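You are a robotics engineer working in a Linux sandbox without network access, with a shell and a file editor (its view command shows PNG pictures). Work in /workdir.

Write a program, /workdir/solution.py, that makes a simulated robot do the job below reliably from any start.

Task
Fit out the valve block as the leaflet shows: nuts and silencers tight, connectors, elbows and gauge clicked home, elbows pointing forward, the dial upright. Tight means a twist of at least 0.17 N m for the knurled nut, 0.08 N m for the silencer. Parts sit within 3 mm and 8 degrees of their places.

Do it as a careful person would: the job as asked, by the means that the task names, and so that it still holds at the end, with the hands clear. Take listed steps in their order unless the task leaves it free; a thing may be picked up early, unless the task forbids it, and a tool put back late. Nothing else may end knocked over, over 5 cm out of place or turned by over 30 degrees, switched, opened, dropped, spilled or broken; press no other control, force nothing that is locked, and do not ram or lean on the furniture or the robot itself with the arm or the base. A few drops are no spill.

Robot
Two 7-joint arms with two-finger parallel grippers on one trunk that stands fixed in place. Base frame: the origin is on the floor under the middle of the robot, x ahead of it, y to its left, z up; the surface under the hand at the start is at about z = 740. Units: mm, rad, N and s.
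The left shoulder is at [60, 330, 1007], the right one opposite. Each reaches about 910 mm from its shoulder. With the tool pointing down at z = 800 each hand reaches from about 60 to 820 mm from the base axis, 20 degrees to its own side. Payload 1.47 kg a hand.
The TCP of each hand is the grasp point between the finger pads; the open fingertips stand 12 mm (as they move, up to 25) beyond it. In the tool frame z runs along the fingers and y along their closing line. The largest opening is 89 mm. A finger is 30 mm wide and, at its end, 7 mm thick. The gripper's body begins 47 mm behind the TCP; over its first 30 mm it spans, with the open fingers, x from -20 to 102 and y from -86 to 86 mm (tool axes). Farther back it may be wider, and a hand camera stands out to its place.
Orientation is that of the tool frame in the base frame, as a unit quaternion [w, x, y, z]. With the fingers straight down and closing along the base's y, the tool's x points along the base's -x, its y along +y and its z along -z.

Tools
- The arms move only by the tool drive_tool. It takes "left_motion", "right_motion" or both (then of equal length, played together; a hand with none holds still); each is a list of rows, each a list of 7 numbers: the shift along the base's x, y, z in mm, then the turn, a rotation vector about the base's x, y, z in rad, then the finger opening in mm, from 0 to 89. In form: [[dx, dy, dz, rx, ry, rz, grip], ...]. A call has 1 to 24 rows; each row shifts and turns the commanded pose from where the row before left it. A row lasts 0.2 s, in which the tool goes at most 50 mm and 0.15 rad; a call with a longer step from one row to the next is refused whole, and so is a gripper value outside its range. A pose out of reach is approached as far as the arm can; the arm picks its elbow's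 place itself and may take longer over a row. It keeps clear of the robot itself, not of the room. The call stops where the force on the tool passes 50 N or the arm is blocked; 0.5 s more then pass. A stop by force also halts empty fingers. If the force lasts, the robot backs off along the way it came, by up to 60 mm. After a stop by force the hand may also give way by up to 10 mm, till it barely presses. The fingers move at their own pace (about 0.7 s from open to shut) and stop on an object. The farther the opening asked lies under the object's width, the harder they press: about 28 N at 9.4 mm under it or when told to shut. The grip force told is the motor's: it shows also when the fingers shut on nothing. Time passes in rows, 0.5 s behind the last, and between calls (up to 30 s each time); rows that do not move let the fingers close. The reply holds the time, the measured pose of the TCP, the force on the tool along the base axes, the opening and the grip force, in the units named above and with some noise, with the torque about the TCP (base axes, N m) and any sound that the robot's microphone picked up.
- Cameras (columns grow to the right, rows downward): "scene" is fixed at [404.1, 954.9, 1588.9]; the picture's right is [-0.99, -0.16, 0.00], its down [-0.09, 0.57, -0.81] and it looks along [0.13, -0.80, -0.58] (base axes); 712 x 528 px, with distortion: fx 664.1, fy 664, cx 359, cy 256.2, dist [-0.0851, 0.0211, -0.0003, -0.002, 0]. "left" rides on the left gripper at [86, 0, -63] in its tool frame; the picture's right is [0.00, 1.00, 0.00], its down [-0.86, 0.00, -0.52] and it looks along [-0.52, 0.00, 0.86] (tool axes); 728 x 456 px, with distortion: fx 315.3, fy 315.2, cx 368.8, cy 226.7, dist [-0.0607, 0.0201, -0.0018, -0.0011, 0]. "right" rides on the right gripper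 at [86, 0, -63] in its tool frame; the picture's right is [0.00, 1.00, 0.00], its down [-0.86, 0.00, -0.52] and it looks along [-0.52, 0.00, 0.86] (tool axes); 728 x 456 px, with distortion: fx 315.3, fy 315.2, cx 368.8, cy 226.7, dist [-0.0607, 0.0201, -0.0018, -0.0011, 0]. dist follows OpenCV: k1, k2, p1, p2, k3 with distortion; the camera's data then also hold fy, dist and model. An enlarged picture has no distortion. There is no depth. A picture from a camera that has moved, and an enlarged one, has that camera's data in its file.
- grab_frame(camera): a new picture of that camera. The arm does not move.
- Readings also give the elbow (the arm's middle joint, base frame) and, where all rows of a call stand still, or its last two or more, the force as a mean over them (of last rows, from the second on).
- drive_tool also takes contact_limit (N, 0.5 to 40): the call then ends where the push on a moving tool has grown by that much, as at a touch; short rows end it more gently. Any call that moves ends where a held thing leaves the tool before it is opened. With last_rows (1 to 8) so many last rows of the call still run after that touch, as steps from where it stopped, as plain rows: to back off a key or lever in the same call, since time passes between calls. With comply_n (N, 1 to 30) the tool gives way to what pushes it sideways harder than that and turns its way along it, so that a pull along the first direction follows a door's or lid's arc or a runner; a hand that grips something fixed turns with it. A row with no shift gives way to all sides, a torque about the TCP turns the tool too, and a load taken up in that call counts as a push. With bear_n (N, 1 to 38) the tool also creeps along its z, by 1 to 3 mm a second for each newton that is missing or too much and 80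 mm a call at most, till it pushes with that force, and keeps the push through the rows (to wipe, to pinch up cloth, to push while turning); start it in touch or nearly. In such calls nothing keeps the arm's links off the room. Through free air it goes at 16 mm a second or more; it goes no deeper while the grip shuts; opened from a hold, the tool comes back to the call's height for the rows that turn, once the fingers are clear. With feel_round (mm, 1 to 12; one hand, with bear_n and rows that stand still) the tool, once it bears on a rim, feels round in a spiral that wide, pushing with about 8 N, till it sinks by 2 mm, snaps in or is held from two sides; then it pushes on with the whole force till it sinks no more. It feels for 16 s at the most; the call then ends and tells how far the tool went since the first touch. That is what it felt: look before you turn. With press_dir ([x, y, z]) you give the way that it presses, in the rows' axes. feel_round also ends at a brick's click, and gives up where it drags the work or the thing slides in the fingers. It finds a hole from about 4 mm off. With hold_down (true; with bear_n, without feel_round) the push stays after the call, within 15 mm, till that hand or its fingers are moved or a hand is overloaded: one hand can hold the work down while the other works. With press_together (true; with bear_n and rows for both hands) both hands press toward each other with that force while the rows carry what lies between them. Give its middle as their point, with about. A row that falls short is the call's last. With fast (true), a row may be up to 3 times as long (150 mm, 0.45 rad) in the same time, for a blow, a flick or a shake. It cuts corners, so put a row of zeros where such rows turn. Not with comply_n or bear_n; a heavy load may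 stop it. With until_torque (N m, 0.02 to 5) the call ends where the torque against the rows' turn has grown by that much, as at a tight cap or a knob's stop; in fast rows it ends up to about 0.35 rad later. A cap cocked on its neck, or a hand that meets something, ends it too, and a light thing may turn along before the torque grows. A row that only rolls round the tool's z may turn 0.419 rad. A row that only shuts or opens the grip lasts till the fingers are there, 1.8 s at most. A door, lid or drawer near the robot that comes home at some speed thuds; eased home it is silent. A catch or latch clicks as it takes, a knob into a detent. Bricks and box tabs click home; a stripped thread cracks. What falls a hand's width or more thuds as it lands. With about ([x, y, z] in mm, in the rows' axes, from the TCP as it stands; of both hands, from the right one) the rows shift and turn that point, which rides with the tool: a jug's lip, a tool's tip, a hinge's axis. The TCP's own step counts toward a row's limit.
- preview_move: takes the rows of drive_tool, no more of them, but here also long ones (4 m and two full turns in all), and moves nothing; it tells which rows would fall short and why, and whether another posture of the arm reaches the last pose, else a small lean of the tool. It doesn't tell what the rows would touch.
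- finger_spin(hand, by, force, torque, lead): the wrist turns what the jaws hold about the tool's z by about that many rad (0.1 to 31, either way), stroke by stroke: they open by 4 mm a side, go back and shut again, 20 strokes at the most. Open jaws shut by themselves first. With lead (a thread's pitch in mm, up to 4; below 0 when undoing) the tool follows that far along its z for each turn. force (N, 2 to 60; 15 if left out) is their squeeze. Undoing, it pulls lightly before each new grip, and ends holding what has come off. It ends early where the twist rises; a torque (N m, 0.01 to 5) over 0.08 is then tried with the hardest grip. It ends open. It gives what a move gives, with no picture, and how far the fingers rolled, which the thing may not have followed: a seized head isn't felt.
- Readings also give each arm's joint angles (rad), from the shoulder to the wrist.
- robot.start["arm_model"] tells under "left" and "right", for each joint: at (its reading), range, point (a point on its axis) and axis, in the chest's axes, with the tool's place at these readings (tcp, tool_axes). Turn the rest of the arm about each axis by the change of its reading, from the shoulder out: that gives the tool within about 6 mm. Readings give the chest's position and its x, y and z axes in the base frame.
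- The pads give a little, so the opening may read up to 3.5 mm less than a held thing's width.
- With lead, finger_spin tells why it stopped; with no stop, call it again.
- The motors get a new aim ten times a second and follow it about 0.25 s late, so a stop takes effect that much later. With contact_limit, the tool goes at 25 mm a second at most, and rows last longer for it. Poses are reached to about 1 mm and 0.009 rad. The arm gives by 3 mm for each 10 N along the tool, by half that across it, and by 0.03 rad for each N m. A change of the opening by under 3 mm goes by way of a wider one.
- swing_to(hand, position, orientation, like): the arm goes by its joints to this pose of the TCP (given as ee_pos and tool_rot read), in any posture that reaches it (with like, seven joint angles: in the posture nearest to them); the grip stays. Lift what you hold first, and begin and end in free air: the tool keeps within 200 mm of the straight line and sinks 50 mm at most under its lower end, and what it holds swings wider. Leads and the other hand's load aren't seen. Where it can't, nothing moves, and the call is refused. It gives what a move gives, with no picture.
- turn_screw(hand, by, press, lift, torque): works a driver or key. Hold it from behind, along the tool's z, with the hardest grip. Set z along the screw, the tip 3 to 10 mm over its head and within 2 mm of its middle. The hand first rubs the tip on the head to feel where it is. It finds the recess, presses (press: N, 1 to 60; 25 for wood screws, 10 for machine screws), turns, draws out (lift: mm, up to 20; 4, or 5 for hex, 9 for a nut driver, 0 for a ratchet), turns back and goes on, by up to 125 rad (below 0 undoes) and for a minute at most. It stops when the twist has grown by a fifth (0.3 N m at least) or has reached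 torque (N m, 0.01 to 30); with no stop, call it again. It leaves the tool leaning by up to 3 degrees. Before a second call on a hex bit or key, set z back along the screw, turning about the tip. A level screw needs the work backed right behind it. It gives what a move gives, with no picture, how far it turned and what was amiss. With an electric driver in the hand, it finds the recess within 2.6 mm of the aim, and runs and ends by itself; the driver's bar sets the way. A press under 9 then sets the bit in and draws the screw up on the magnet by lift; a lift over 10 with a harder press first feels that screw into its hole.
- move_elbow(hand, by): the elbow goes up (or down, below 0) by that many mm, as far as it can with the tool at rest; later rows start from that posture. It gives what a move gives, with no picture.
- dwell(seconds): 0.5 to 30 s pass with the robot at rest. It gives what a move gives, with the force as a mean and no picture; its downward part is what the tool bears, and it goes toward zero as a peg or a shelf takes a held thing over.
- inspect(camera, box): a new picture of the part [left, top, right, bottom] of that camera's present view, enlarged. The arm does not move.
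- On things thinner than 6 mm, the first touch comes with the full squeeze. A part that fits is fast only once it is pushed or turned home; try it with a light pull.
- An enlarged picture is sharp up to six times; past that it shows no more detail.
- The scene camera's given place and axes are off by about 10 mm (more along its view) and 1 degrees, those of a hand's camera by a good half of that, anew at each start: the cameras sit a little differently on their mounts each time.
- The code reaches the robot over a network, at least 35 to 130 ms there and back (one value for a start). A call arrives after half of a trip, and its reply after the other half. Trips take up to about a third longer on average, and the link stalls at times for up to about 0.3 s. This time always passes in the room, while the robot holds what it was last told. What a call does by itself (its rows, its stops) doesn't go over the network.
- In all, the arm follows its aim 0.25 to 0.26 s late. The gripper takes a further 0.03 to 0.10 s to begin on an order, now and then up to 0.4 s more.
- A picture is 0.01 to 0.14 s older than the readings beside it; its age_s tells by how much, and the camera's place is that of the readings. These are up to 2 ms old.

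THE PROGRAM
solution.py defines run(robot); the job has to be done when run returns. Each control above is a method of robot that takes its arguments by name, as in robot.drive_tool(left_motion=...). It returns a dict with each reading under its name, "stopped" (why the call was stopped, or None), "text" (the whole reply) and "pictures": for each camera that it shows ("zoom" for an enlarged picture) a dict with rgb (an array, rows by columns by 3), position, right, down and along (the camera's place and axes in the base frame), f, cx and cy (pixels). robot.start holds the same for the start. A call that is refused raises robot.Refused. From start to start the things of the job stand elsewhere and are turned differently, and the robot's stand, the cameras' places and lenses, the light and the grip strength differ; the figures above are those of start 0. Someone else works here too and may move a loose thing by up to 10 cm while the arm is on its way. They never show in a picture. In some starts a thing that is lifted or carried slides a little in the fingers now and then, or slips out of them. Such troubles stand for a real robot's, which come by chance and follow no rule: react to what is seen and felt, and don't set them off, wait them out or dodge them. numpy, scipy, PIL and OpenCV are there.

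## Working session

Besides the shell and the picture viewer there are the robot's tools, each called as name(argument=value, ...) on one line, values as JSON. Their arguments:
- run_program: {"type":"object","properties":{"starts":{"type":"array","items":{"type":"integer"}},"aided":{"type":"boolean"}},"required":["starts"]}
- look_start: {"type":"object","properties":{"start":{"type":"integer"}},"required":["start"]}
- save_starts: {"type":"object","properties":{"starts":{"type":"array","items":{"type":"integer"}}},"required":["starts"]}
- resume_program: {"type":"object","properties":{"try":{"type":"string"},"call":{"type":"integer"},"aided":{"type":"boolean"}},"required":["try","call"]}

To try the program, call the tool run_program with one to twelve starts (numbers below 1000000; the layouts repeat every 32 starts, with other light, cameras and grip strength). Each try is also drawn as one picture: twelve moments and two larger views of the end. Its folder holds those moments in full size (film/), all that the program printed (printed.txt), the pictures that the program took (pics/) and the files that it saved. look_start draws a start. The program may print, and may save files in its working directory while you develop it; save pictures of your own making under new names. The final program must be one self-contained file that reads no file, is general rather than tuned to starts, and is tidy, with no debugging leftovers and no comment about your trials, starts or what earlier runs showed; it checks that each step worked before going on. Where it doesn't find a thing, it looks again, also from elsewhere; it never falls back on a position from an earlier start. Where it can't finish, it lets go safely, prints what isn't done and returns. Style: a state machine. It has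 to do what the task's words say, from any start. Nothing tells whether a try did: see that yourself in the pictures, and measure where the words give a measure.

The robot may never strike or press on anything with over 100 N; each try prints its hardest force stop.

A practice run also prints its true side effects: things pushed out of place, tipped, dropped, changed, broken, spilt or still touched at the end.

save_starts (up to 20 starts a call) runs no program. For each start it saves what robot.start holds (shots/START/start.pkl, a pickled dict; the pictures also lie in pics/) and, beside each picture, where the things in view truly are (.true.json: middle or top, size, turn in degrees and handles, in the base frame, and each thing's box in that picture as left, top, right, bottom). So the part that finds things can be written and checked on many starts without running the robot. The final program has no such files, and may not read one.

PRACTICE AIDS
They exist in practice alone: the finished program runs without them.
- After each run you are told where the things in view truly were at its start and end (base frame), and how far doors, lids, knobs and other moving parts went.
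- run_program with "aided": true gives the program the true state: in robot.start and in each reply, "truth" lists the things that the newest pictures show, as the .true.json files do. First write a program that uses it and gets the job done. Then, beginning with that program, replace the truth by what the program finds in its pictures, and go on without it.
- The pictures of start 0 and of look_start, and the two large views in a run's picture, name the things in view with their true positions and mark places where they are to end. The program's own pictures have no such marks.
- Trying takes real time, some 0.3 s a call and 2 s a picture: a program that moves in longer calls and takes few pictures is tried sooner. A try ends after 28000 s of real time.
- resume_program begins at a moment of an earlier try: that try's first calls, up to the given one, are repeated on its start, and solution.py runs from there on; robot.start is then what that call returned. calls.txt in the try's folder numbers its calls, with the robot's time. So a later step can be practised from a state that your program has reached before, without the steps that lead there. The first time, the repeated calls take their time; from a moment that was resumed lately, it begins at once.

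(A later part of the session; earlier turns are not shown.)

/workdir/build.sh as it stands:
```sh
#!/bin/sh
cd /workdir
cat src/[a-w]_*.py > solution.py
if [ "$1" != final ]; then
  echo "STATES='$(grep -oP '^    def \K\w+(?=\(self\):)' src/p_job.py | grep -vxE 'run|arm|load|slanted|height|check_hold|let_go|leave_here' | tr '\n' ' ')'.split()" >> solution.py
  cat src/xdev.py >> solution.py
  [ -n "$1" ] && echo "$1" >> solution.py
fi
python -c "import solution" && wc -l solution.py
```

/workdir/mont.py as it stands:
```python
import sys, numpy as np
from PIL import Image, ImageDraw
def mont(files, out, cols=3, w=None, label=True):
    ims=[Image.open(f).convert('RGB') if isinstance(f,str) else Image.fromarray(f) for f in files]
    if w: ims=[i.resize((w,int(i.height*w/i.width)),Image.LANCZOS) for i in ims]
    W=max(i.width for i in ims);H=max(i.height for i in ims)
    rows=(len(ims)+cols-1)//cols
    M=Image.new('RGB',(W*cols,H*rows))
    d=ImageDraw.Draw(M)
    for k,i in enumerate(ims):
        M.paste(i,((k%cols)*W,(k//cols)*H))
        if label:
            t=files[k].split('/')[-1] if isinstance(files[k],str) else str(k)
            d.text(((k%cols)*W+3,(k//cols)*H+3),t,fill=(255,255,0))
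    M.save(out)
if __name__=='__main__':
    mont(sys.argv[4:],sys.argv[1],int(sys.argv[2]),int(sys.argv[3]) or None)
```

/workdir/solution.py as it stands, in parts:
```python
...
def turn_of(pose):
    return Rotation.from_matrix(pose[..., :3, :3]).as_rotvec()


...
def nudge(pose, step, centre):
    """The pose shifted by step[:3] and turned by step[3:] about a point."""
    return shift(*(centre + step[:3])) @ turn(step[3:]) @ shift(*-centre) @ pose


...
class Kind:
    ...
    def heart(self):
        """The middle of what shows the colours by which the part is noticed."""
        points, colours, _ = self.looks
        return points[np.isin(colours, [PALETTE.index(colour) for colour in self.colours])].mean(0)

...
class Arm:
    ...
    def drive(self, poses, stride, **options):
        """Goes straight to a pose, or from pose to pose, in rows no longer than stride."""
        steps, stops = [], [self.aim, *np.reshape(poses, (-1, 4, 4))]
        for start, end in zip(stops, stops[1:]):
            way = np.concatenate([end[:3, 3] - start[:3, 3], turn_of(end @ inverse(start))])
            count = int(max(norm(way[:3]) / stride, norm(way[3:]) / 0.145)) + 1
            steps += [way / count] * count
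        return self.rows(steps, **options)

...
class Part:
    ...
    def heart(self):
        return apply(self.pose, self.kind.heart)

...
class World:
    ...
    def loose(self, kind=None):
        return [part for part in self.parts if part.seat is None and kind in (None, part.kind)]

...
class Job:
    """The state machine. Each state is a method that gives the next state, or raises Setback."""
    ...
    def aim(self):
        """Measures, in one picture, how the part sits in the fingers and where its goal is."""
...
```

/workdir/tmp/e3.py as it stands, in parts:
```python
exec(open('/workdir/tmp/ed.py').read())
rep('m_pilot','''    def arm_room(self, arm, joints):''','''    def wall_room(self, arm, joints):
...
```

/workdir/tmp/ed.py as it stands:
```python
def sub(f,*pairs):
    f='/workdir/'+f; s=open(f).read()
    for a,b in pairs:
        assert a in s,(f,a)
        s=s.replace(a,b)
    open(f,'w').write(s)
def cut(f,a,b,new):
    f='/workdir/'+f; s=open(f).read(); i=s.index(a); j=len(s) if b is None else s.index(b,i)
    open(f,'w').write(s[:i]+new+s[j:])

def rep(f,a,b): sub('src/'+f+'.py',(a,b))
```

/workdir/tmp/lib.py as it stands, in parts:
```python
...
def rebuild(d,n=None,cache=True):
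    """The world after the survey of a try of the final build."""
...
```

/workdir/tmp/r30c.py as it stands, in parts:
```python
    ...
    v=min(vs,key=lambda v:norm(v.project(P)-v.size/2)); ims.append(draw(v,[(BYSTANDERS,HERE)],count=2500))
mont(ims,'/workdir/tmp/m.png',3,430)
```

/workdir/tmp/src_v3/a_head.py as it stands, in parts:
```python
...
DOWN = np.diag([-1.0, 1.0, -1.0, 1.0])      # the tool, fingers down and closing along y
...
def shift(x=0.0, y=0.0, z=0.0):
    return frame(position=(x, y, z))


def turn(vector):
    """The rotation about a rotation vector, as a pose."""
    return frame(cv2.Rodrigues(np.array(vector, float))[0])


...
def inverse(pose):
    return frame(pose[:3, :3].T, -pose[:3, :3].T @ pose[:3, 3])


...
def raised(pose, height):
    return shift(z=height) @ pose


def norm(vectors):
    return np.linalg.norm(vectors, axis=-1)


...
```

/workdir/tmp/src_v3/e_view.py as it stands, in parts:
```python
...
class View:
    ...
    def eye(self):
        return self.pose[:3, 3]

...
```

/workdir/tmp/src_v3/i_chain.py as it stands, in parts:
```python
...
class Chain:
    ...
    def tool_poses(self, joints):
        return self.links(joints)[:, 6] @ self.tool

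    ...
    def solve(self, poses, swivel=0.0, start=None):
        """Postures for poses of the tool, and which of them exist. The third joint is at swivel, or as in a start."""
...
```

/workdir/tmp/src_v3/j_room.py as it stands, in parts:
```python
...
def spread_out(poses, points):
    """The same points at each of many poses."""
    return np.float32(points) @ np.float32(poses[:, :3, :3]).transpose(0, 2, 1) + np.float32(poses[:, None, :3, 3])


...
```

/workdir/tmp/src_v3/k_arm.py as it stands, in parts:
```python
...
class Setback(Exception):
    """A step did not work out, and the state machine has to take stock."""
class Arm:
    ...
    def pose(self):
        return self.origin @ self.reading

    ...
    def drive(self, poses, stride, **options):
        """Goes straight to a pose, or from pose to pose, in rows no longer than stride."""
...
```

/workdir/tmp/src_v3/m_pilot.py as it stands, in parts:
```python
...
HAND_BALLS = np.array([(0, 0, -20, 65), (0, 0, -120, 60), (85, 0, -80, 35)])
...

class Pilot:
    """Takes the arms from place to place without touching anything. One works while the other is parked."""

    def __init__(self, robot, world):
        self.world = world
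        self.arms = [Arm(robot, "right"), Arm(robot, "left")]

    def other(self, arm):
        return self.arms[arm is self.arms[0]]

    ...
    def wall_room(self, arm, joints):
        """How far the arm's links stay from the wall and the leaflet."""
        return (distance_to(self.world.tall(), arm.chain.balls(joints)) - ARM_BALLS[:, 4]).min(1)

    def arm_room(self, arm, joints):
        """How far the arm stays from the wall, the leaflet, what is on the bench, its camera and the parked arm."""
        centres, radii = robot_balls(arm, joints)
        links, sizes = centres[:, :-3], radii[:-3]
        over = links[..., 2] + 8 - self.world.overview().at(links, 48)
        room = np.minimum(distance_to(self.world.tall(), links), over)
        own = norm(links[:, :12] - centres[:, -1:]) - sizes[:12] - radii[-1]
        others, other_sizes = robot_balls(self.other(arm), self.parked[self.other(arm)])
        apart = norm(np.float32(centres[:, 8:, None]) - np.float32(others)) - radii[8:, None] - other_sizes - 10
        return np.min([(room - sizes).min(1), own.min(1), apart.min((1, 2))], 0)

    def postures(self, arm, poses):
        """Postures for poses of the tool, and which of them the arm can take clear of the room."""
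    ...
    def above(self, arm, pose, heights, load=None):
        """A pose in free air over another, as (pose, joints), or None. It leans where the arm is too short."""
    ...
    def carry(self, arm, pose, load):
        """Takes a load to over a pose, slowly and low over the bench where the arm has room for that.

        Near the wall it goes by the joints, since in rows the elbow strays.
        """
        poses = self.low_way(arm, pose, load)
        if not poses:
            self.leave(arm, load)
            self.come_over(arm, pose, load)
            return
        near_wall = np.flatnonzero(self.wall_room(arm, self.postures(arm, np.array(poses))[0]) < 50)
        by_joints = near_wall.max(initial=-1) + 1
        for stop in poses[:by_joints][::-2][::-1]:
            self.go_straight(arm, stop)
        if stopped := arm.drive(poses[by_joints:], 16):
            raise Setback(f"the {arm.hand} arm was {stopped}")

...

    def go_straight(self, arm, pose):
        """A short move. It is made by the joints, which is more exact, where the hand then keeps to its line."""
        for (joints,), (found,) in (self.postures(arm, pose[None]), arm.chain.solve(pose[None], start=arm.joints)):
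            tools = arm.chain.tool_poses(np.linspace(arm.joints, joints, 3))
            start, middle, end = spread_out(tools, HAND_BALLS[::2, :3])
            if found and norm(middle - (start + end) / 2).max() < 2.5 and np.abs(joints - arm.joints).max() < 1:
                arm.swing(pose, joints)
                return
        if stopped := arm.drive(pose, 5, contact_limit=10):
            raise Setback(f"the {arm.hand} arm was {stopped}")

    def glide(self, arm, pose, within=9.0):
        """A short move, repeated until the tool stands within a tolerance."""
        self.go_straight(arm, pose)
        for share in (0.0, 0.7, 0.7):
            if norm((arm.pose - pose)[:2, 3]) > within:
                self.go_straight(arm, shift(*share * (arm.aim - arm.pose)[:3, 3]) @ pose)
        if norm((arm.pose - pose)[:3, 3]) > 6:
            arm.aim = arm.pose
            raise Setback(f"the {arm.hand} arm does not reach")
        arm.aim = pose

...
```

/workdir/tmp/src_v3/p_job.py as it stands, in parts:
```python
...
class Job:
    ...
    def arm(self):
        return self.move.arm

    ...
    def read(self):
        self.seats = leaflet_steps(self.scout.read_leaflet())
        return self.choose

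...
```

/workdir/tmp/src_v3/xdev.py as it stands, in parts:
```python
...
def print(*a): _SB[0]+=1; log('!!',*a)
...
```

```bash
cd /workdir && grep -n '"gauge"' -A4 src/c_zkinds.py; cat > tmp/e1.py <<'E'
exec(open('/workdir/tmp/ed.py').read())
rep('m_pilot','''    def arm_room(self, arm, joints):
''','''    def near_wall(self, arm, poses):
        """At which poses of the tool the arm has too little room for its elbow to stray."""
        near = self.wall_room(arm, self.postures(arm, poses)[0]) < 50
        for swivel in (0.6, -0.6):
            joints, reached = arm.chain.solve(poses, swivel)
            near |= reached & (self.wall_room(arm, joints) < 25)
        return near

    def arm_room(self, arm, joints):
''')
rep('m_pilot','''        near_wall = np.flatnonzero(self.wall_room(arm, self.postures(arm, np.array(poses))[0]) < 50)
        by_joints = near_wall.max(initial=-1) + 1
''','''        by_joints = np.flatnonzero(self.near_wall(arm, np.array(poses))).max(initial=-1) + 1
''')
cut('src/m_pilot.py','    def go_straight','    def glide','''    def ease_elbow(self, arm, pose):
        """Brings the elbow round, with the tool at rest, till it will be clear of the wall at a pose."""
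        for _ in range(8):
            choices = [arm.chain.solve(np.array([arm.aim, pose]), start=arm.joints + by * np.eye(7)[2])
                       for by in (0, 0.12, -0.12)]
            rooms = [self.arm_room(arm, joints).min() if reached.all() else -999 for joints, reached in choices]
            if self.wall_room(arm, choices[0][0]).min() > 28 or not -999 < rooms[0] < max(rooms) - 4:
                return
            arm.swing(arm.aim, choices[np.argmax(rooms)][0][0])

    def go_straight(self, arm, pose):
        """A short move. It is made by the joints, which is more exact, where the hand then keeps to its line."""
        (joints,), (found,) = self.postures(arm, pose[None])
        if not (found and keeps_line(arm, joints)):
            self.ease_elbow(arm, pose)
            (joints,), (found,) = arm.chain.solve(pose[None], start=arm.joints)
        if found and keeps_line(arm, joints):
            arm.swing(pose, joints)
        elif stopped := arm.drive(pose, 5, contact_limit=10):
            raise Setback(f"the {arm.hand} arm was {stopped}")

''')
rep('m_pilot','''class Pilot:
''','''def keeps_line(arm, joints):
    """Whether a move by the joints to a posture takes the hand along a straight line."""
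    start, middle, end = spread_out(arm.chain.tool_poses(np.linspace(arm.joints, joints, 3)), HAND_BALLS[::2, :3])
    return norm(middle - (start + end) / 2).max() < 2.5 and np.abs(joints - arm.joints).max() < 1


class Pilot:
''')
E
python3 tmp/e1.py && cat > tmp/blk2.py <<'E'
exec(open('/workdir/tmp/lib.py').read())
w,pi,pl,vs,view=rebuild('036_start48')
a=pi.arms[0]; T=view(875).tool; w.parts=[]
def swing(pose,joints):
    J=np.linspace(a.joints,joints,9); P=a.chain.tool_poses(J)[:,:3,3]
    print('   swing',pose[:3,3],joints,'wall',pi.wall_room(a,J).min().round(),'dev %.1f'%norm(P[4]-(P[0]+P[-1])/2))
    a.joints=joints; a.aim=pose; a.reading=inverse(a.origin)@pose
a.swing=swing; a.drive=lambda *x,**k: print('   DRIVE')
for k,rise in ((875,45),(852,50),(891,50),(844,30),(903,30)):
  T=view(k).tool
  for sw in (0,-0.15,0.35):
    print(k,sw); P=raised(T,-10); a.joints=a.chain.solve(P[None],sw)[0][0]; a.aim=P; t=time.time()
    pi.go_straight(a,raised(P,rise)); print('   %.2fs'%(time.time()-t),pi.near_wall(a,P[None]))
for x in (-200,-150,-88,-36,28,100):
    ys=np.arange(100,-330,-30); print(x,''.join('#' if n else '.' for n in pi.near_wall(a,np.array([shift(x,y,50)@turn(2*Z)@DOWN for y in ys]))))
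E
python3 tmp/blk2.py
```

```text
73:    Kind("gauge", GAUGE, 1, ["black", "white"], [UPRIGHT], ON_RIM, 2 * math.pi,
74-         [Hold((0, 0, 7.5), 40, ALL_ROUND, (5.5, 3.5))], (4.7, 5.3)),
75-    Kind("nut", NUT, 4, ["brass"], [UPRIGHT], ON_RIM, 0, [Hold((0, 0, 8), 24.5, ALL_ROUND, (5, 3, 1))]),
76-    *(Kind(colour + " elbow", elbow_shape(colour), 2, [colour], ON_SIDES + [UPSIDE_DOWN], ON_FLANKS, 2 * math.pi,
77-           ELBOW_HOLDS, (3.7,)) for colour in ("red", "blue")),
--
120:            + [Seat(KINDS["gauge"], shift(*GAUGE_PORT, 10), 12.3, "click")])
121-
122-
875 0
   swing [-154.23 -143.2    40.27] [ 0.35 -0.46  0.12  3.04 -0.4   0.45 -1.81] wall 19.0 dev 0.2
   DRIVE
   0.03s [ True]
875 -0.15
   swing [-154.23 -143.2    40.27] [ 0.46 -0.45 -0.03  3.03 -0.53  0.47 -1.72] wall 3.0 dev 0.2
   swing [-154.23 -143.2    40.27] [ 0.37 -0.46  0.09  3.04 -0.43  0.45 -1.79] wall 15.0 dev 0.2
   DRIVE
   0.03s [ True]
875 0.35
   swing [-154.23 -143.2    40.27] [ 0.11 -0.5   0.47  3.05 -0.04  0.42 -2.05] wall 37.0 dev 0.2
   DRIVE
   0.02s [ True]
852 0
   swing [  30.9  -313.4    80.66] [-0.12  0.01  0.    2.46 -0.37  0.52 -2.06] wall 21.0 dev 1.6
   0.00s [ True]
852 -0.15
   swing [  30.9  -313.4    80.66] [-0.12  0.01  0.    2.46 -0.37  0.52 -2.06] wall 23.0 dev 1.1
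   0.00s [ True]
852 0.35
   swing [  30.9  -313.4    80.66] [-0.47  0.01  0.35  2.46 -0.38  0.52 -2.06] wall 18.0 dev 2.2
   0.01s [ True]
891 0
   swing [-149.12 -146.1    81.57] [ 0.34 -0.5   0.    2.87  0.01  0.77 -1.77] wall 19.0 dev 1.6
   0.00s [ True]
891 -0.15
   swing [-149.12 -146.1    81.57] [ 0.34 -0.5   0.    2.87  0.01  0.77 -1.77] wall 18.0 dev 1.6
   0.00s [ True]
891 0.35
   swing [-149.12 -146.1    81.57] [ 0.34 -0.5   0.    2.87  0.01  0.77 -1.77] wall 19.0 dev 2.1
   0.00s [ True]
844 0
   swing [-37.58 -79.53 102.97] [ 0.41 -0.07  0.    2.41 -0.    0.81  0.41] wall 65.0 dev 0.4
   0.00s [False]
844 -0.15
   swing [-37.58 -79.53 102.97] [ 0.41 -0.07  0.    2.41 -0.    0.81  0.41] wall 65.0 dev 0.5
   0.00s [False]
844 0.35
   swing [-37.58 -79.53 102.97] [ 0.41 -0.07  0.    2.41 -0.    0.81  0.41] wall 65.0 dev 0.9
   0.00s [False]
903 0
   swing [-28.37 130.06  83.81] [ 0.77  0.34  0.    1.95 -0.    0.86 -0.27] wall 145.0 dev 0.3
   0.00s [False]
903 -0.15
   swing [-28.37 130.06  83.81] [ 0.77  0.34  0.    1.95 -0.    0.86 -0.27] wall 144.0 dev 0.9
   0.00s [False]
903 0.35
   swing [-28.37 130.06  83.81] [ 0.45  0.36  0.35  1.94 -0.16  0.87 -0.17] wall 147.0 dev 0.3
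   0.01s [False]
-200 ....###########
-150 .....##########
-88 ........#######
-36 ...........####
28 ...........####
100 ........#######
```

```bash
cd /workdir && cat > tmp/blk3.py <<'E'
exec(open('/workdir/tmp/lib.py').read())
w,pi,pl,vs,view=rebuild('036_start48')
a=pi.arms[0]; T=view(875).tool; w.parts=[]
print(a.chain.range[3],a.chain.limits[3])
for h in (-25,-10,10,20,35,50):
  P=raised(T,h)
  print(h,[ (sw,bool(ok[0]),round(float(pi.wall_room(a,q)[0])),round(float(pi.arm_room(a,q)[0])),round(float(q[0,3]),2)) for sw in (-.12,0,.12,.24,.36,.48,.7) for q,ok in [a.chain.solve(P[None],sw)]])
print(pi.above(a,raised(T,0),np.arange(5,200,12)))
E
python3 tmp/blk3.py; grep -n "^def nudge" -A6 src/a_head.py; grep -n "^def " src/a_head.py
```

```text
[0.45 3.16] [0.7  3.06]
-25 [(-0.12, True, 18, 18, 3.02), (0, True, 29, 29, 3.03), (0.12, True, 40, 40, 3.04), (0.24, True, 51, 51, 3.05), (0.36, True, 59, 59, 3.05), (0.48, True, 54, 54, 3.06), (0.7, True, 79, 79, 3.06)]
-10 [(-0.12, True, 6, 6, 3.02), (0, True, 19, 19, 3.03), (0.12, True, 31, 31, 3.04), (0.24, True, 43, 43, 3.04), (0.36, True, 37, 37, 3.05), (0.48, True, 50, 50, 3.05), (0.7, True, 78, 78, 3.05)]
10 [(-0.12, True, -9, -9, 3.01), (0, True, 6, 6, 3.02), (0.12, True, 20, 20, 3.03), (0.24, True, 19, 19, 3.03), (0.36, True, 29, 29, 3.03), (0.48, True, 45, 45, 3.03), (0.7, True, 79, 79, 3.03)]
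20 [(-0.12, True, -16, -16, 3.0), (0, True, 0, 0, 3.01), (0.12, True, 15, 15, 3.02), (0.24, True, 9, 9, 3.02), (0.36, True, 26, 26, 3.02), (0.48, True, 44, 44, 3.02), (0.7, True, 79, 79, 3.01)]
35 [(-0.12, True, -25, -25, 2.99), (0, True, -8, -8, 2.99), (0.12, True, 3, 3, 3.0), (0.24, True, 4, 4, 3.0), (0.36, True, 22, 22, 3.0), (0.48, True, 42, 42, 3.0), (0.7, True, 82, 82, 2.99)]
50 [(-0.12, True, -33, -33, 2.96), (0, True, -15, -15, 2.97), (0.12, True, -8, -8, 2.98), (0.24, True, 0, 0, 2.98), (0.36, True, 20, 20, 2.98), (0.48, True, 41, 41, 2.98), (0.7, True, 86, 86, 2.97)]
(array([[  -0.84,    0.5 ,    0.23, -154.23],
       [   0.48,    0.87,   -0.13, -143.2 ],
       [  -0.26,   -0.  ,   -0.97,   67.27],
       [   0.  ,    0.  ,    0.  ,    1.  ]]), array([ 0.21, -0.61,  0.35,  3.03, -0.06,  0.56, -2.05]))
60:def nudge(pose, step, centre):
61-    """The pose shifted by step[:3] and turned by step[3:] about a point."""
62-    return shift(*(centre + step[:3])) @ turn(step[3:]) @ shift(*-centre) @ pose
63-
64-
65-def raised(pose, height):
66-    return shift(z=height) @ pose
31:def frame(rotation=None, position=(0, 0, 0)):
39:def shift(x=0.0, y=0.0, z=0.0):
43:def turn(vector):
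48:def turn_of(pose):
52:def inverse(pose):
56:def apply(pose, points):
60:def nudge(pose, step, centre):
65:def raised(pose, height):
69:def norm(vectors):
73:def unit(vectors):
77:def align(start, end):
85:def wrap(angle, period=2 * math.pi):
89:def heading(vector):
93:def sphere_points(count):
```

```bash
cd /workdir && cat > tmp/e2.py <<'E'
exec(open('/workdir/tmp/ed.py').read())
cut('src/m_pilot.py','    def ease_elbow','    def glide','''    def go_straight(self, arm, pose):
        """A short move. It is made by the joints, which is more exact, where the hand then keeps to its line.

        An elbow that would come close to the wall is brought round to its planned place, step by step.
        """
        (planned,), (found,) = self.postures(arm, pose[None])
        (kept,), (reached,) = arm.chain.solve(pose[None], start=arm.joints)
        if found and keeps_line(arm, planned):
            arm.swing(pose, planned)
        elif found and self.wall_room(arm, kept[None])[0] < 25 and np.abs(planned - arm.joints).max() < 1.3:
            step = step_between(arm.aim, pose) / 4
            for joints in np.linspace(arm.joints, planned, 5)[1:]:
                stop = nudge(arm.aim, step, arm.aim[:3, 3])
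                arm.swing(stop, arm.chain.solve(stop[None], start=joints)[0][0])
        elif reached and keeps_line(arm, kept):
            arm.swing(pose, kept)
        elif stopped := arm.drive(pose, 5, contact_limit=10):
            raise Setback(f"the {arm.hand} arm was {stopped}")

''')
rep('a_head','''def raised(pose, height):
''','''def step_between(start, end):
    """The shift and the turn that take one pose to another."""
    return np.concatenate([end[:3, 3] - start[:3, 3], turn_of(end @ inverse(start))])


def raised(pose, height):
''')
rep('k_arm','np.concatenate([end[:3, 3] - start[:3, 3], turn_of(end @ inverse(start))])','step_between(start, end)')
E
python3 tmp/e2.py && python3 tmp/blk2.py | head -42
cat > tmp/pick2.py <<'E'
_MAXSB=3; _MAXC=200
_START=int(os.getcwd().split('start')[-1]) if 'start' in os.getcwd() else 0
_read=Job.read
def _only(s):
    r=_read(s)
    s.seats=[s.seats[k] for k in {16:[18],21:[18],31:[17],15:[17]}[_START%32]]
    if _START%32 in(31,15): s.trail=[min(s.world.loose(s.seats[0].kind),key=lambda p:p.heart[1]).heart]
    return r
Job.read=_only
if _START==48:
    def _gs(self, arm, pose):
        for (joints,), (found,) in (self.postures(arm, pose[None]), arm.chain.solve(pose[None], start=arm.joints)):
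            if found and keeps_line(arm,joints):
                arm.swing(pose, joints)
                return
        if stopped := arm.drive(pose, 5, contact_limit=10):
            raise Setback(f"the {arm.hand} arm was {stopped}")
    Pilot.go_straight=_gs
    Pilot.near_wall=lambda self,arm,poses: self.wall_room(arm, self.postures(arm, poses)[0]) < 50
E
./build.sh && cat tmp/pick2.py >> solution.py && python3 -c "import solution"
```

```text
875 0
   swing [-154.23 -143.2    51.52] [ 0.39 -0.51  0.09  3.03 -0.38  0.51 -1.83] wall 19.0 dev 0.2
   swing [-154.23 -143.2    62.77] [ 0.34 -0.57  0.17  3.03 -0.25  0.55 -1.92] wall 20.0 dev 0.3
   swing [-154.23 -143.2    74.02] [ 0.28 -0.63  0.26  3.02 -0.13  0.6  -2.01] wall 9.0 dev 0.3
   swing [-154.23 -143.2    85.27] [ 0.22 -0.68  0.35  3.   -0.02  0.65 -2.1 ] wall 11.0 dev 0.3
   0.03s [ True]
875 -0.15
   swing [-154.23 -143.2    51.52] [ 0.48 -0.51 -0.02  3.02 -0.48  0.53 -1.76] wall 3.0 dev 0.3
   swing [-154.23 -143.2    62.77] [ 0.39 -0.56  0.1   3.02 -0.33  0.56 -1.87] wall 8.0 dev 0.3
   swing [-154.23 -143.2    74.02] [ 0.31 -0.62  0.23  3.02 -0.17  0.6  -1.98] wall 6.0 dev 0.4
   swing [-154.23 -143.2    85.27] [ 0.22 -0.68  0.35  3.   -0.02  0.65 -2.1 ] wall 6.0 dev 0.4
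   0.02s [ True]
875 0.35
   swing [-154.23 -143.2    51.52] [ 0.2  -0.54  0.35  3.04 -0.11  0.48 -2.  ] wall 31.0 dev 0.3
   swing [-154.23 -143.2    62.77] [ 0.21 -0.59  0.35  3.03 -0.07  0.54 -2.04] wall 27.0 dev 0.2
   swing [-154.23 -143.2    74.02] [ 0.22 -0.64  0.35  3.02 -0.04  0.6  -2.07] wall 23.0 dev 0.2
   swing [-154.23 -143.2    85.27] [ 0.22 -0.68  0.35  3.   -0.02  0.65 -2.1 ] wall 21.0 dev 0.1
   0.02s [ True]
852 0
   swing [  30.9  -313.4    80.66] [-0.12  0.01  0.    2.46 -0.37  0.52 -2.06] wall 21.0 dev 1.6
   0.01s [ True]
852 -0.15
   swing [  30.9  -313.4    80.66] [-0.12  0.01  0.    2.46 -0.37  0.52 -2.06] wall 23.0 dev 1.1
   0.00s [ True]
852 0.35
   swing [  30.9  -313.4    80.66] [-0.47  0.01  0.35  2.46 -0.38  0.52 -2.06] wall 18.0 dev 2.2
   0.00s [ True]
891 0
   swing [-149.12 -146.1    81.57] [ 0.34 -0.5   0.    2.87  0.01  0.77 -1.77] wall 19.0 dev 1.6
   0.00s [ True]
891 -0.15
   swing [-149.12 -146.1    81.57] [ 0.34 -0.5   0.    2.87  0.01  0.77 -1.77] wall 18.0 dev 1.6
   0.00s [ True]
891 0.35
   swing [-149.12 -146.1    81.57] [ 0.34 -0.5   0.    2.87  0.01  0.77 -1.77] wall 19.0 dev 2.1
   0.00s [ True]
844 0
   swing [-37.58 -79.53 102.97] [ 0.41 -0.07  0.    2.41 -0.    0.81  0.41] wall 65.0 dev 0.4
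   0.00s [False]
844 -0.15
   swing [-37.58 -79.53 102.97] [ 0.41 -0.07  0.    2.41 -0.    0.81  0.41] wall 65.0 dev 0.5
   0.00s [False]
2818 solution.py
```

View /workdir/runs/036_start124/film.png

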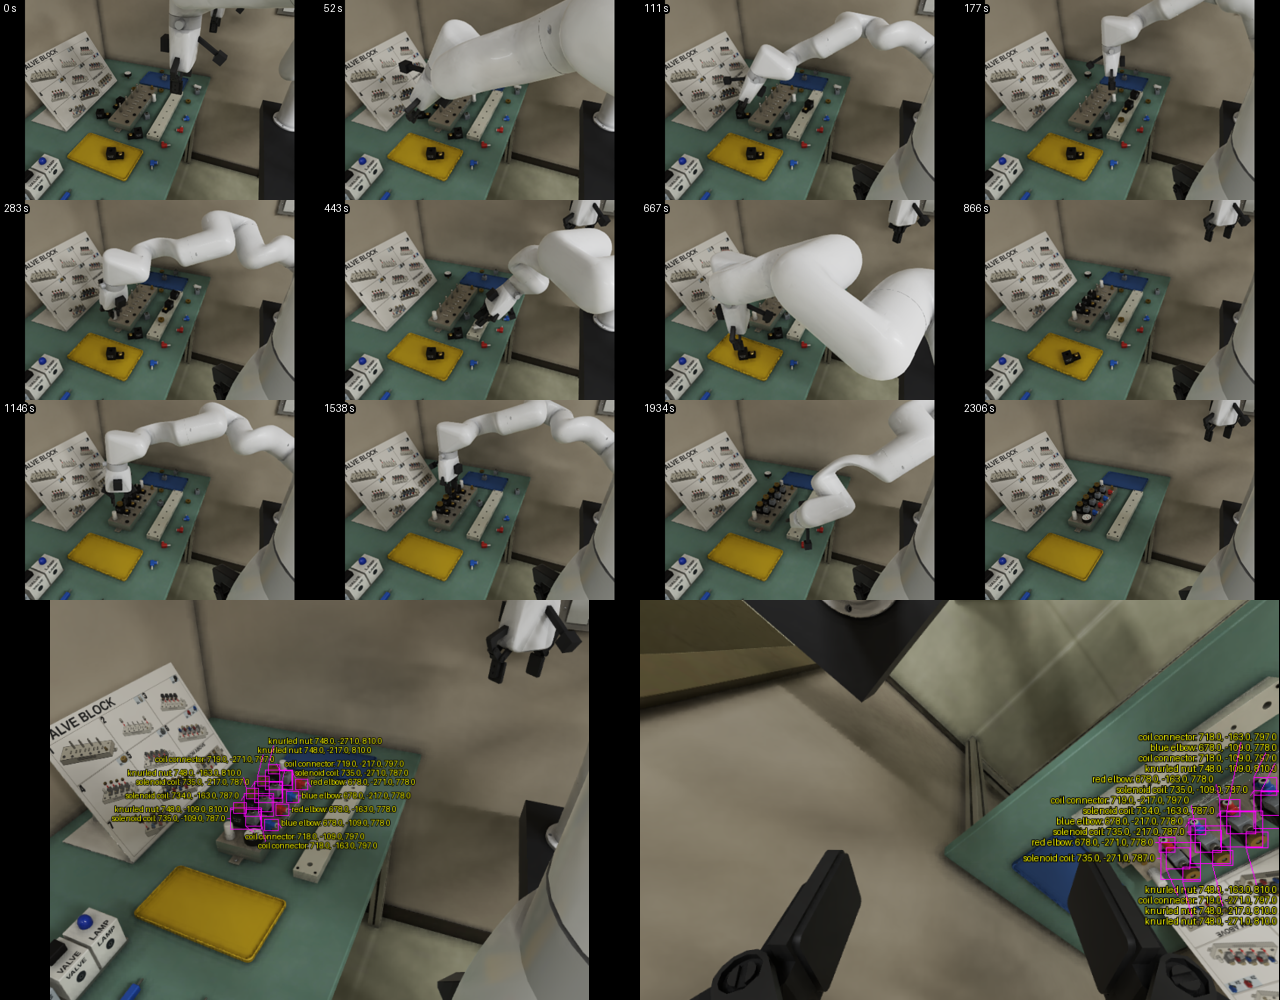

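```bash
cd /workdir && python3 - <<'E'
exec(open('/workdir/tmp/ed.py').read())
rep('m_pilot','for joints in np.linspace(arm.joints, planned, 5)[1:]:','for joints in (*np.linspace(arm.joints, planned, 4)[1:], planned):')
import glob,os,cv2,numpy as np
fs=sorted(glob.glob('/workdir/runs/036_start124/pics/*_zoom.png'),key=lambda f:int(os.path.basename(f).split('_')[0]))
cv2.imwrite('/workdir/tmp/m.png',np.hstack([cv2.resize(cv2.imread(f),(546,342)) for f in fs[19:22]]))
E
./build.sh && cat tmp/pick2.py >> solution.py && python3 -c "import solution"
```

```text
2818 solution.py
```

View /workdir/tmp/m.png

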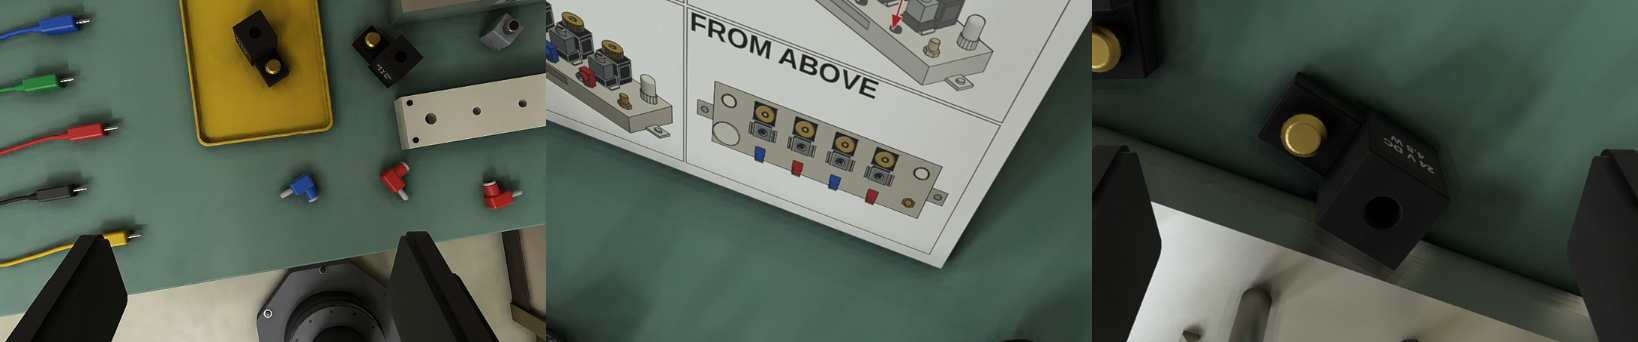

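run_program(starts=[48,80,63])

```text
start 48: the program ran to its end; ended at 171 s after 108 calls; force stops 0; side effects: none; picture: runs/039_start48/film.png
truly, at the start (base frame, mm): solenoid coil middle [387.0, -80.0, 757.0], turned -109.0 degrees; solenoid coil middle [423.0, 328.0, 757.0], turned 14.0 degrees; solenoid coil middle [259.0, 176.0, 757.0], turned 102.0 degrees; solenoid coil middle [594.0, 55.0, 757.0], turned 169.0 degrees; knurled nut middle [413.0, -369.0, 750.0], turned 35.0 degrees; coil connector middle [389.0, -454.0, 754.0], turned 83.0 degrees; blue elbow middle [251.0, -172.0, 747.0], turned -159.0 degrees; knurled nut middle [534.0, -120.0, 746.0], turned 4.0 degrees; coil connector middle [341.0, -387.0, 758.0], turned -124.0 degrees; red elbow middle [255.0, 99.0, 747.0], turned -161.0 degrees; knurled nut middle [256.0, -96.0, 746.0], turned -41.0 degrees; coil connector middle [253.0, -271.0, 754.0], turned -123.0 degrees; blue elbow middle [599.0, -226.0, 747.0], turned -41.0 degrees; knurled nut middle [554.0, -14.0, 746.0], turned -70.0 degrees; coil connector middle [388.0, -240.0, 754.0], turned 3.0 degrees; red elbow middle [262.0, -36.0, 747.0], turned 46.0 degrees
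truly, at the end (base frame, mm): solenoid coil middle [387.0, -80.0, 757.0], turned -109.0 degrees; solenoid coil middle [423.0, 328.0, 757.0], turned 14.0 degrees; solenoid coil middle [259.0, 176.0, 757.0], turned 102.0 degrees; solenoid coil middle [594.0, 55.0, 757.0], turned 169.0 degrees; knurled nut middle [413.0, -369.0, 750.0], turned 35.0 degrees; coil connector middle [389.0, -454.0, 754.0], turned 83.0 degrees; blue elbow middle [251.0, -172.0, 747.0], turned -159.0 degrees; knurled nut middle [534.0, -120.0, 746.0], turned 4.0 degrees; coil connector middle [341.0, -387.0, 758.0], turned -124.0 degrees; red elbow middle [255.0, 99.0, 747.0], turned -161.0 degrees; knurled nut middle [256.0, -96.0, 746.0], turned -41.0 degrees; coil connector middle [253.0, -271.0, 754.0], turned -123.0 degrees; blue elbow middle [599.0, -226.0, 747.0], turned -41.0 degrees; knurled nut middle [554.0, -14.0, 746.0], turned -70.0 degrees; coil connector middle [388.0, -240.0, 754.0], turned 3.0 degrees; red elbow middle [262.0, -36.0, 747.0], turned 46.0 degrees
t 171 cpu 14 calls 108 effort {} left []

start 80: the program ran to its end; ended at 164 s after 92 calls; force stops 0; side effects: vi gauge is still touched; picture: runs/039_start80/film.png
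truly, at the start (base frame, mm): solenoid coil middle [388.0, -80.0, 757.0], turned -109.0 degrees; solenoid coil middle [423.0, 329.0, 757.0], turned 14.0 degrees; solenoid coil middle [259.0, 176.0, 757.0], turned 102.0 degrees; solenoid coil middle [594.0, 56.0, 757.0], turned 169.0 degrees; knurled nut middle [413.0, -369.0, 750.0], turned 35.0 degrees; coil connector middle [389.0, -454.0, 754.0], turned 83.0 degrees; blue elbow middle [251.0, -172.0, 747.0], turned -159.0 degrees; knurled nut middle [534.0, -120.0, 746.0], turned 4.0 degrees; coil connector middle [341.0, -387.0, 758.0], turned -124.0 degrees; red elbow middle [255.0, 99.0, 747.0], turned -161.0 degrees; knurled nut middle [256.0, -96.0, 746.0], turned -41.0 degrees; coil connector middle [253.0, -271.0, 754.0], turned -123.0 degrees; blue elbow middle [599.0, -225.0, 747.0], turned -41.0 degrees; knurled nut middle [554.0, -14.0, 746.0], turned -70.0 degrees; coil connector middle [388.0, -240.0, 754.0], turned 3.0 degrees; red elbow middle [262.0, -36.0, 747.0], turned 46.0 degrees
truly, at the end (base frame, mm): solenoid coil middle [388.0, -80.0, 757.0], turned -109.0 degrees; solenoid coil middle [423.0, 329.0, 757.0], turned 14.0 degrees; solenoid coil middle [259.0, 176.0, 757.0], turned 102.0 degrees; solenoid coil middle [594.0, 56.0, 757.0], turned 169.0 degrees; knurled nut middle [413.0, -369.0, 750.0], turned 35.0 degrees; coil connector middle [389.0, -454.0, 754.0], turned 83.0 degrees; blue elbow middle [251.0, -172.0, 747.0], turned -159.0 degrees; knurled nut middle [534.0, -120.0, 746.0], turned 4.0 degrees; coil connector middle [341.0, -387.0, 758.0], turned -124.0 degrees; red elbow middle [255.0, 99.0, 747.0], turned -161.0 degrees; knurled nut middle [256.0, -96.0,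 746.0], turned -41.0 degrees; coil connector middle [253.0, -271.0, 754.0], turned -123.0 degrees; blue elbow middle [599.0, -225.0, 747.0], turned -41.0 degrees; knurled nut middle [554.0, -14.0, 746.0], turned -70.0 degrees; coil connector middle [388.0, -240.0, 754.0], turned 3.0 degrees; red elbow middle [262.0, -36.0, 747.0], turned 46.0 degrees
return self.rows(np.zeros((count, 6)), **options)
           ~~~~~~~~~^^^^^^^^^^^^^^^^^^^^^^^^^^^^^^^^^
  File "solution.py", line 1143, in rows
    stopped = self.note(self.robot.drive_tool(**{self.hand + "_motion": motion.tolist()}, **options))
                        ~~~~~~~~~~~~~~~~~~~~~^^^^^^^^^^^^^^^^^^^^^^^^^^^^^^^^^^^^^^^^^^^^^^^^^^^^^^^
  File "solution.py", line 2771, in f
    if _N[0]>_MAXC or _SB[0]>_MAXSB or time.time()-_T0>_LIMIT: raise RuntimeError('dev limit')
                                                               ^^^^^^^^^^^^^^^^^^^^^^^^^^^^^^^
RuntimeError: dev limit

t 164 cpu 16 calls 93 effort {'gauge130': 6} left ['gauge at y = 130']

start 63: the program ran to its end; ended at 176 s after 116 calls; force stops 0; side effects: none; picture: runs/039_start63/film.png
truly, at the start (base frame, mm): solenoid coil middle [480.0, -130.0, 757.0], turned -5.0 degrees; solenoid coil middle [656.0, 231.0, 757.0], turned -80.0 degrees; solenoid coil middle [693.0, -155.0, 757.0], turned 144.0 degrees; solenoid coil middle [695.0, -77.0, 757.0], turned 111.0 degrees; knurled nut middle [481.0, -207.0, 746.0], turned 143.0 degrees; coil connector middle [495.0, -457.0, 754.0], turned 7.0 degrees; blue elbow middle [335.0, -254.0, 747.0], turned -107.0 degrees; knurled nut middle [432.0, -466.0, 746.0], turned -172.0 degrees; coil connector middle [552.0, -263.0, 757.0], turned 134.0 degrees; red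 elbow middle [545.0, 128.0, 751.0], turned -119.0 degrees; knurled nut middle [448.0, -369.0, 750.0], turned -54.0 degrees; coil connector middle [449.0, -323.0, 758.0], turned 14.0 degrees; blue elbow middle [400.0, -319.0, 750.0], turned -60.0 degrees; knurled nut middle [639.0, -262.0, 746.0], turned 87.0 degrees; coil connector middle [356.0, -395.0, 754.0], turned 83.0 degrees; red elbow middle [695.0, -274.0, 747.0], turned 30.0 degrees
truly, at the end (base frame, mm): solenoid coil middle [480.0, -130.0, 757.0], turned -5.0 degrees; solenoid coil middle [656.0, 231.0, 757.0], turned -80.0 degrees; solenoid coil middle [693.0, -155.0, 757.0], turned 144.0 degrees; solenoid coil middle [695.0, -77.0, 757.0], turned 111.0 degrees; knurled nut middle [481.0, -207.0, 746.0], turned 143.0 degrees; coil connector middle [495.0, -457.0, 754.0], turned 7.0 degrees; blue elbow middle [335.0, -254.0, 747.0], turned -107.0 degrees; knurled nut middle [432.0, -466.0, 746.0], turned -172.0 degrees; coil connector middle [552.0, -263.0, 757.0], turned 134.0 degrees; red elbow middle [528.0, -171.0, 778.0], turned -91.0 degrees; knurled nut middle [448.0, -369.0, 750.0], turned -54.0 degrees; coil connector middle [449.0, -323.0, 758.0], turned 14.0 degrees; blue elbow middle [400.0, -319.0, 750.0], turned -60.0 degrees; knurled nut middle [639.0, -262.0, 746.0], turned 87.0 degrees; coil connector middle [356.0, -395.0, 754.0], turned 83.0 degrees; red elbow middle [648.0, -195.0, 747.0], turned 30.0 degrees
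t 176 cpu 19 calls 116 effort {'red elbow-81': 5} left []
```

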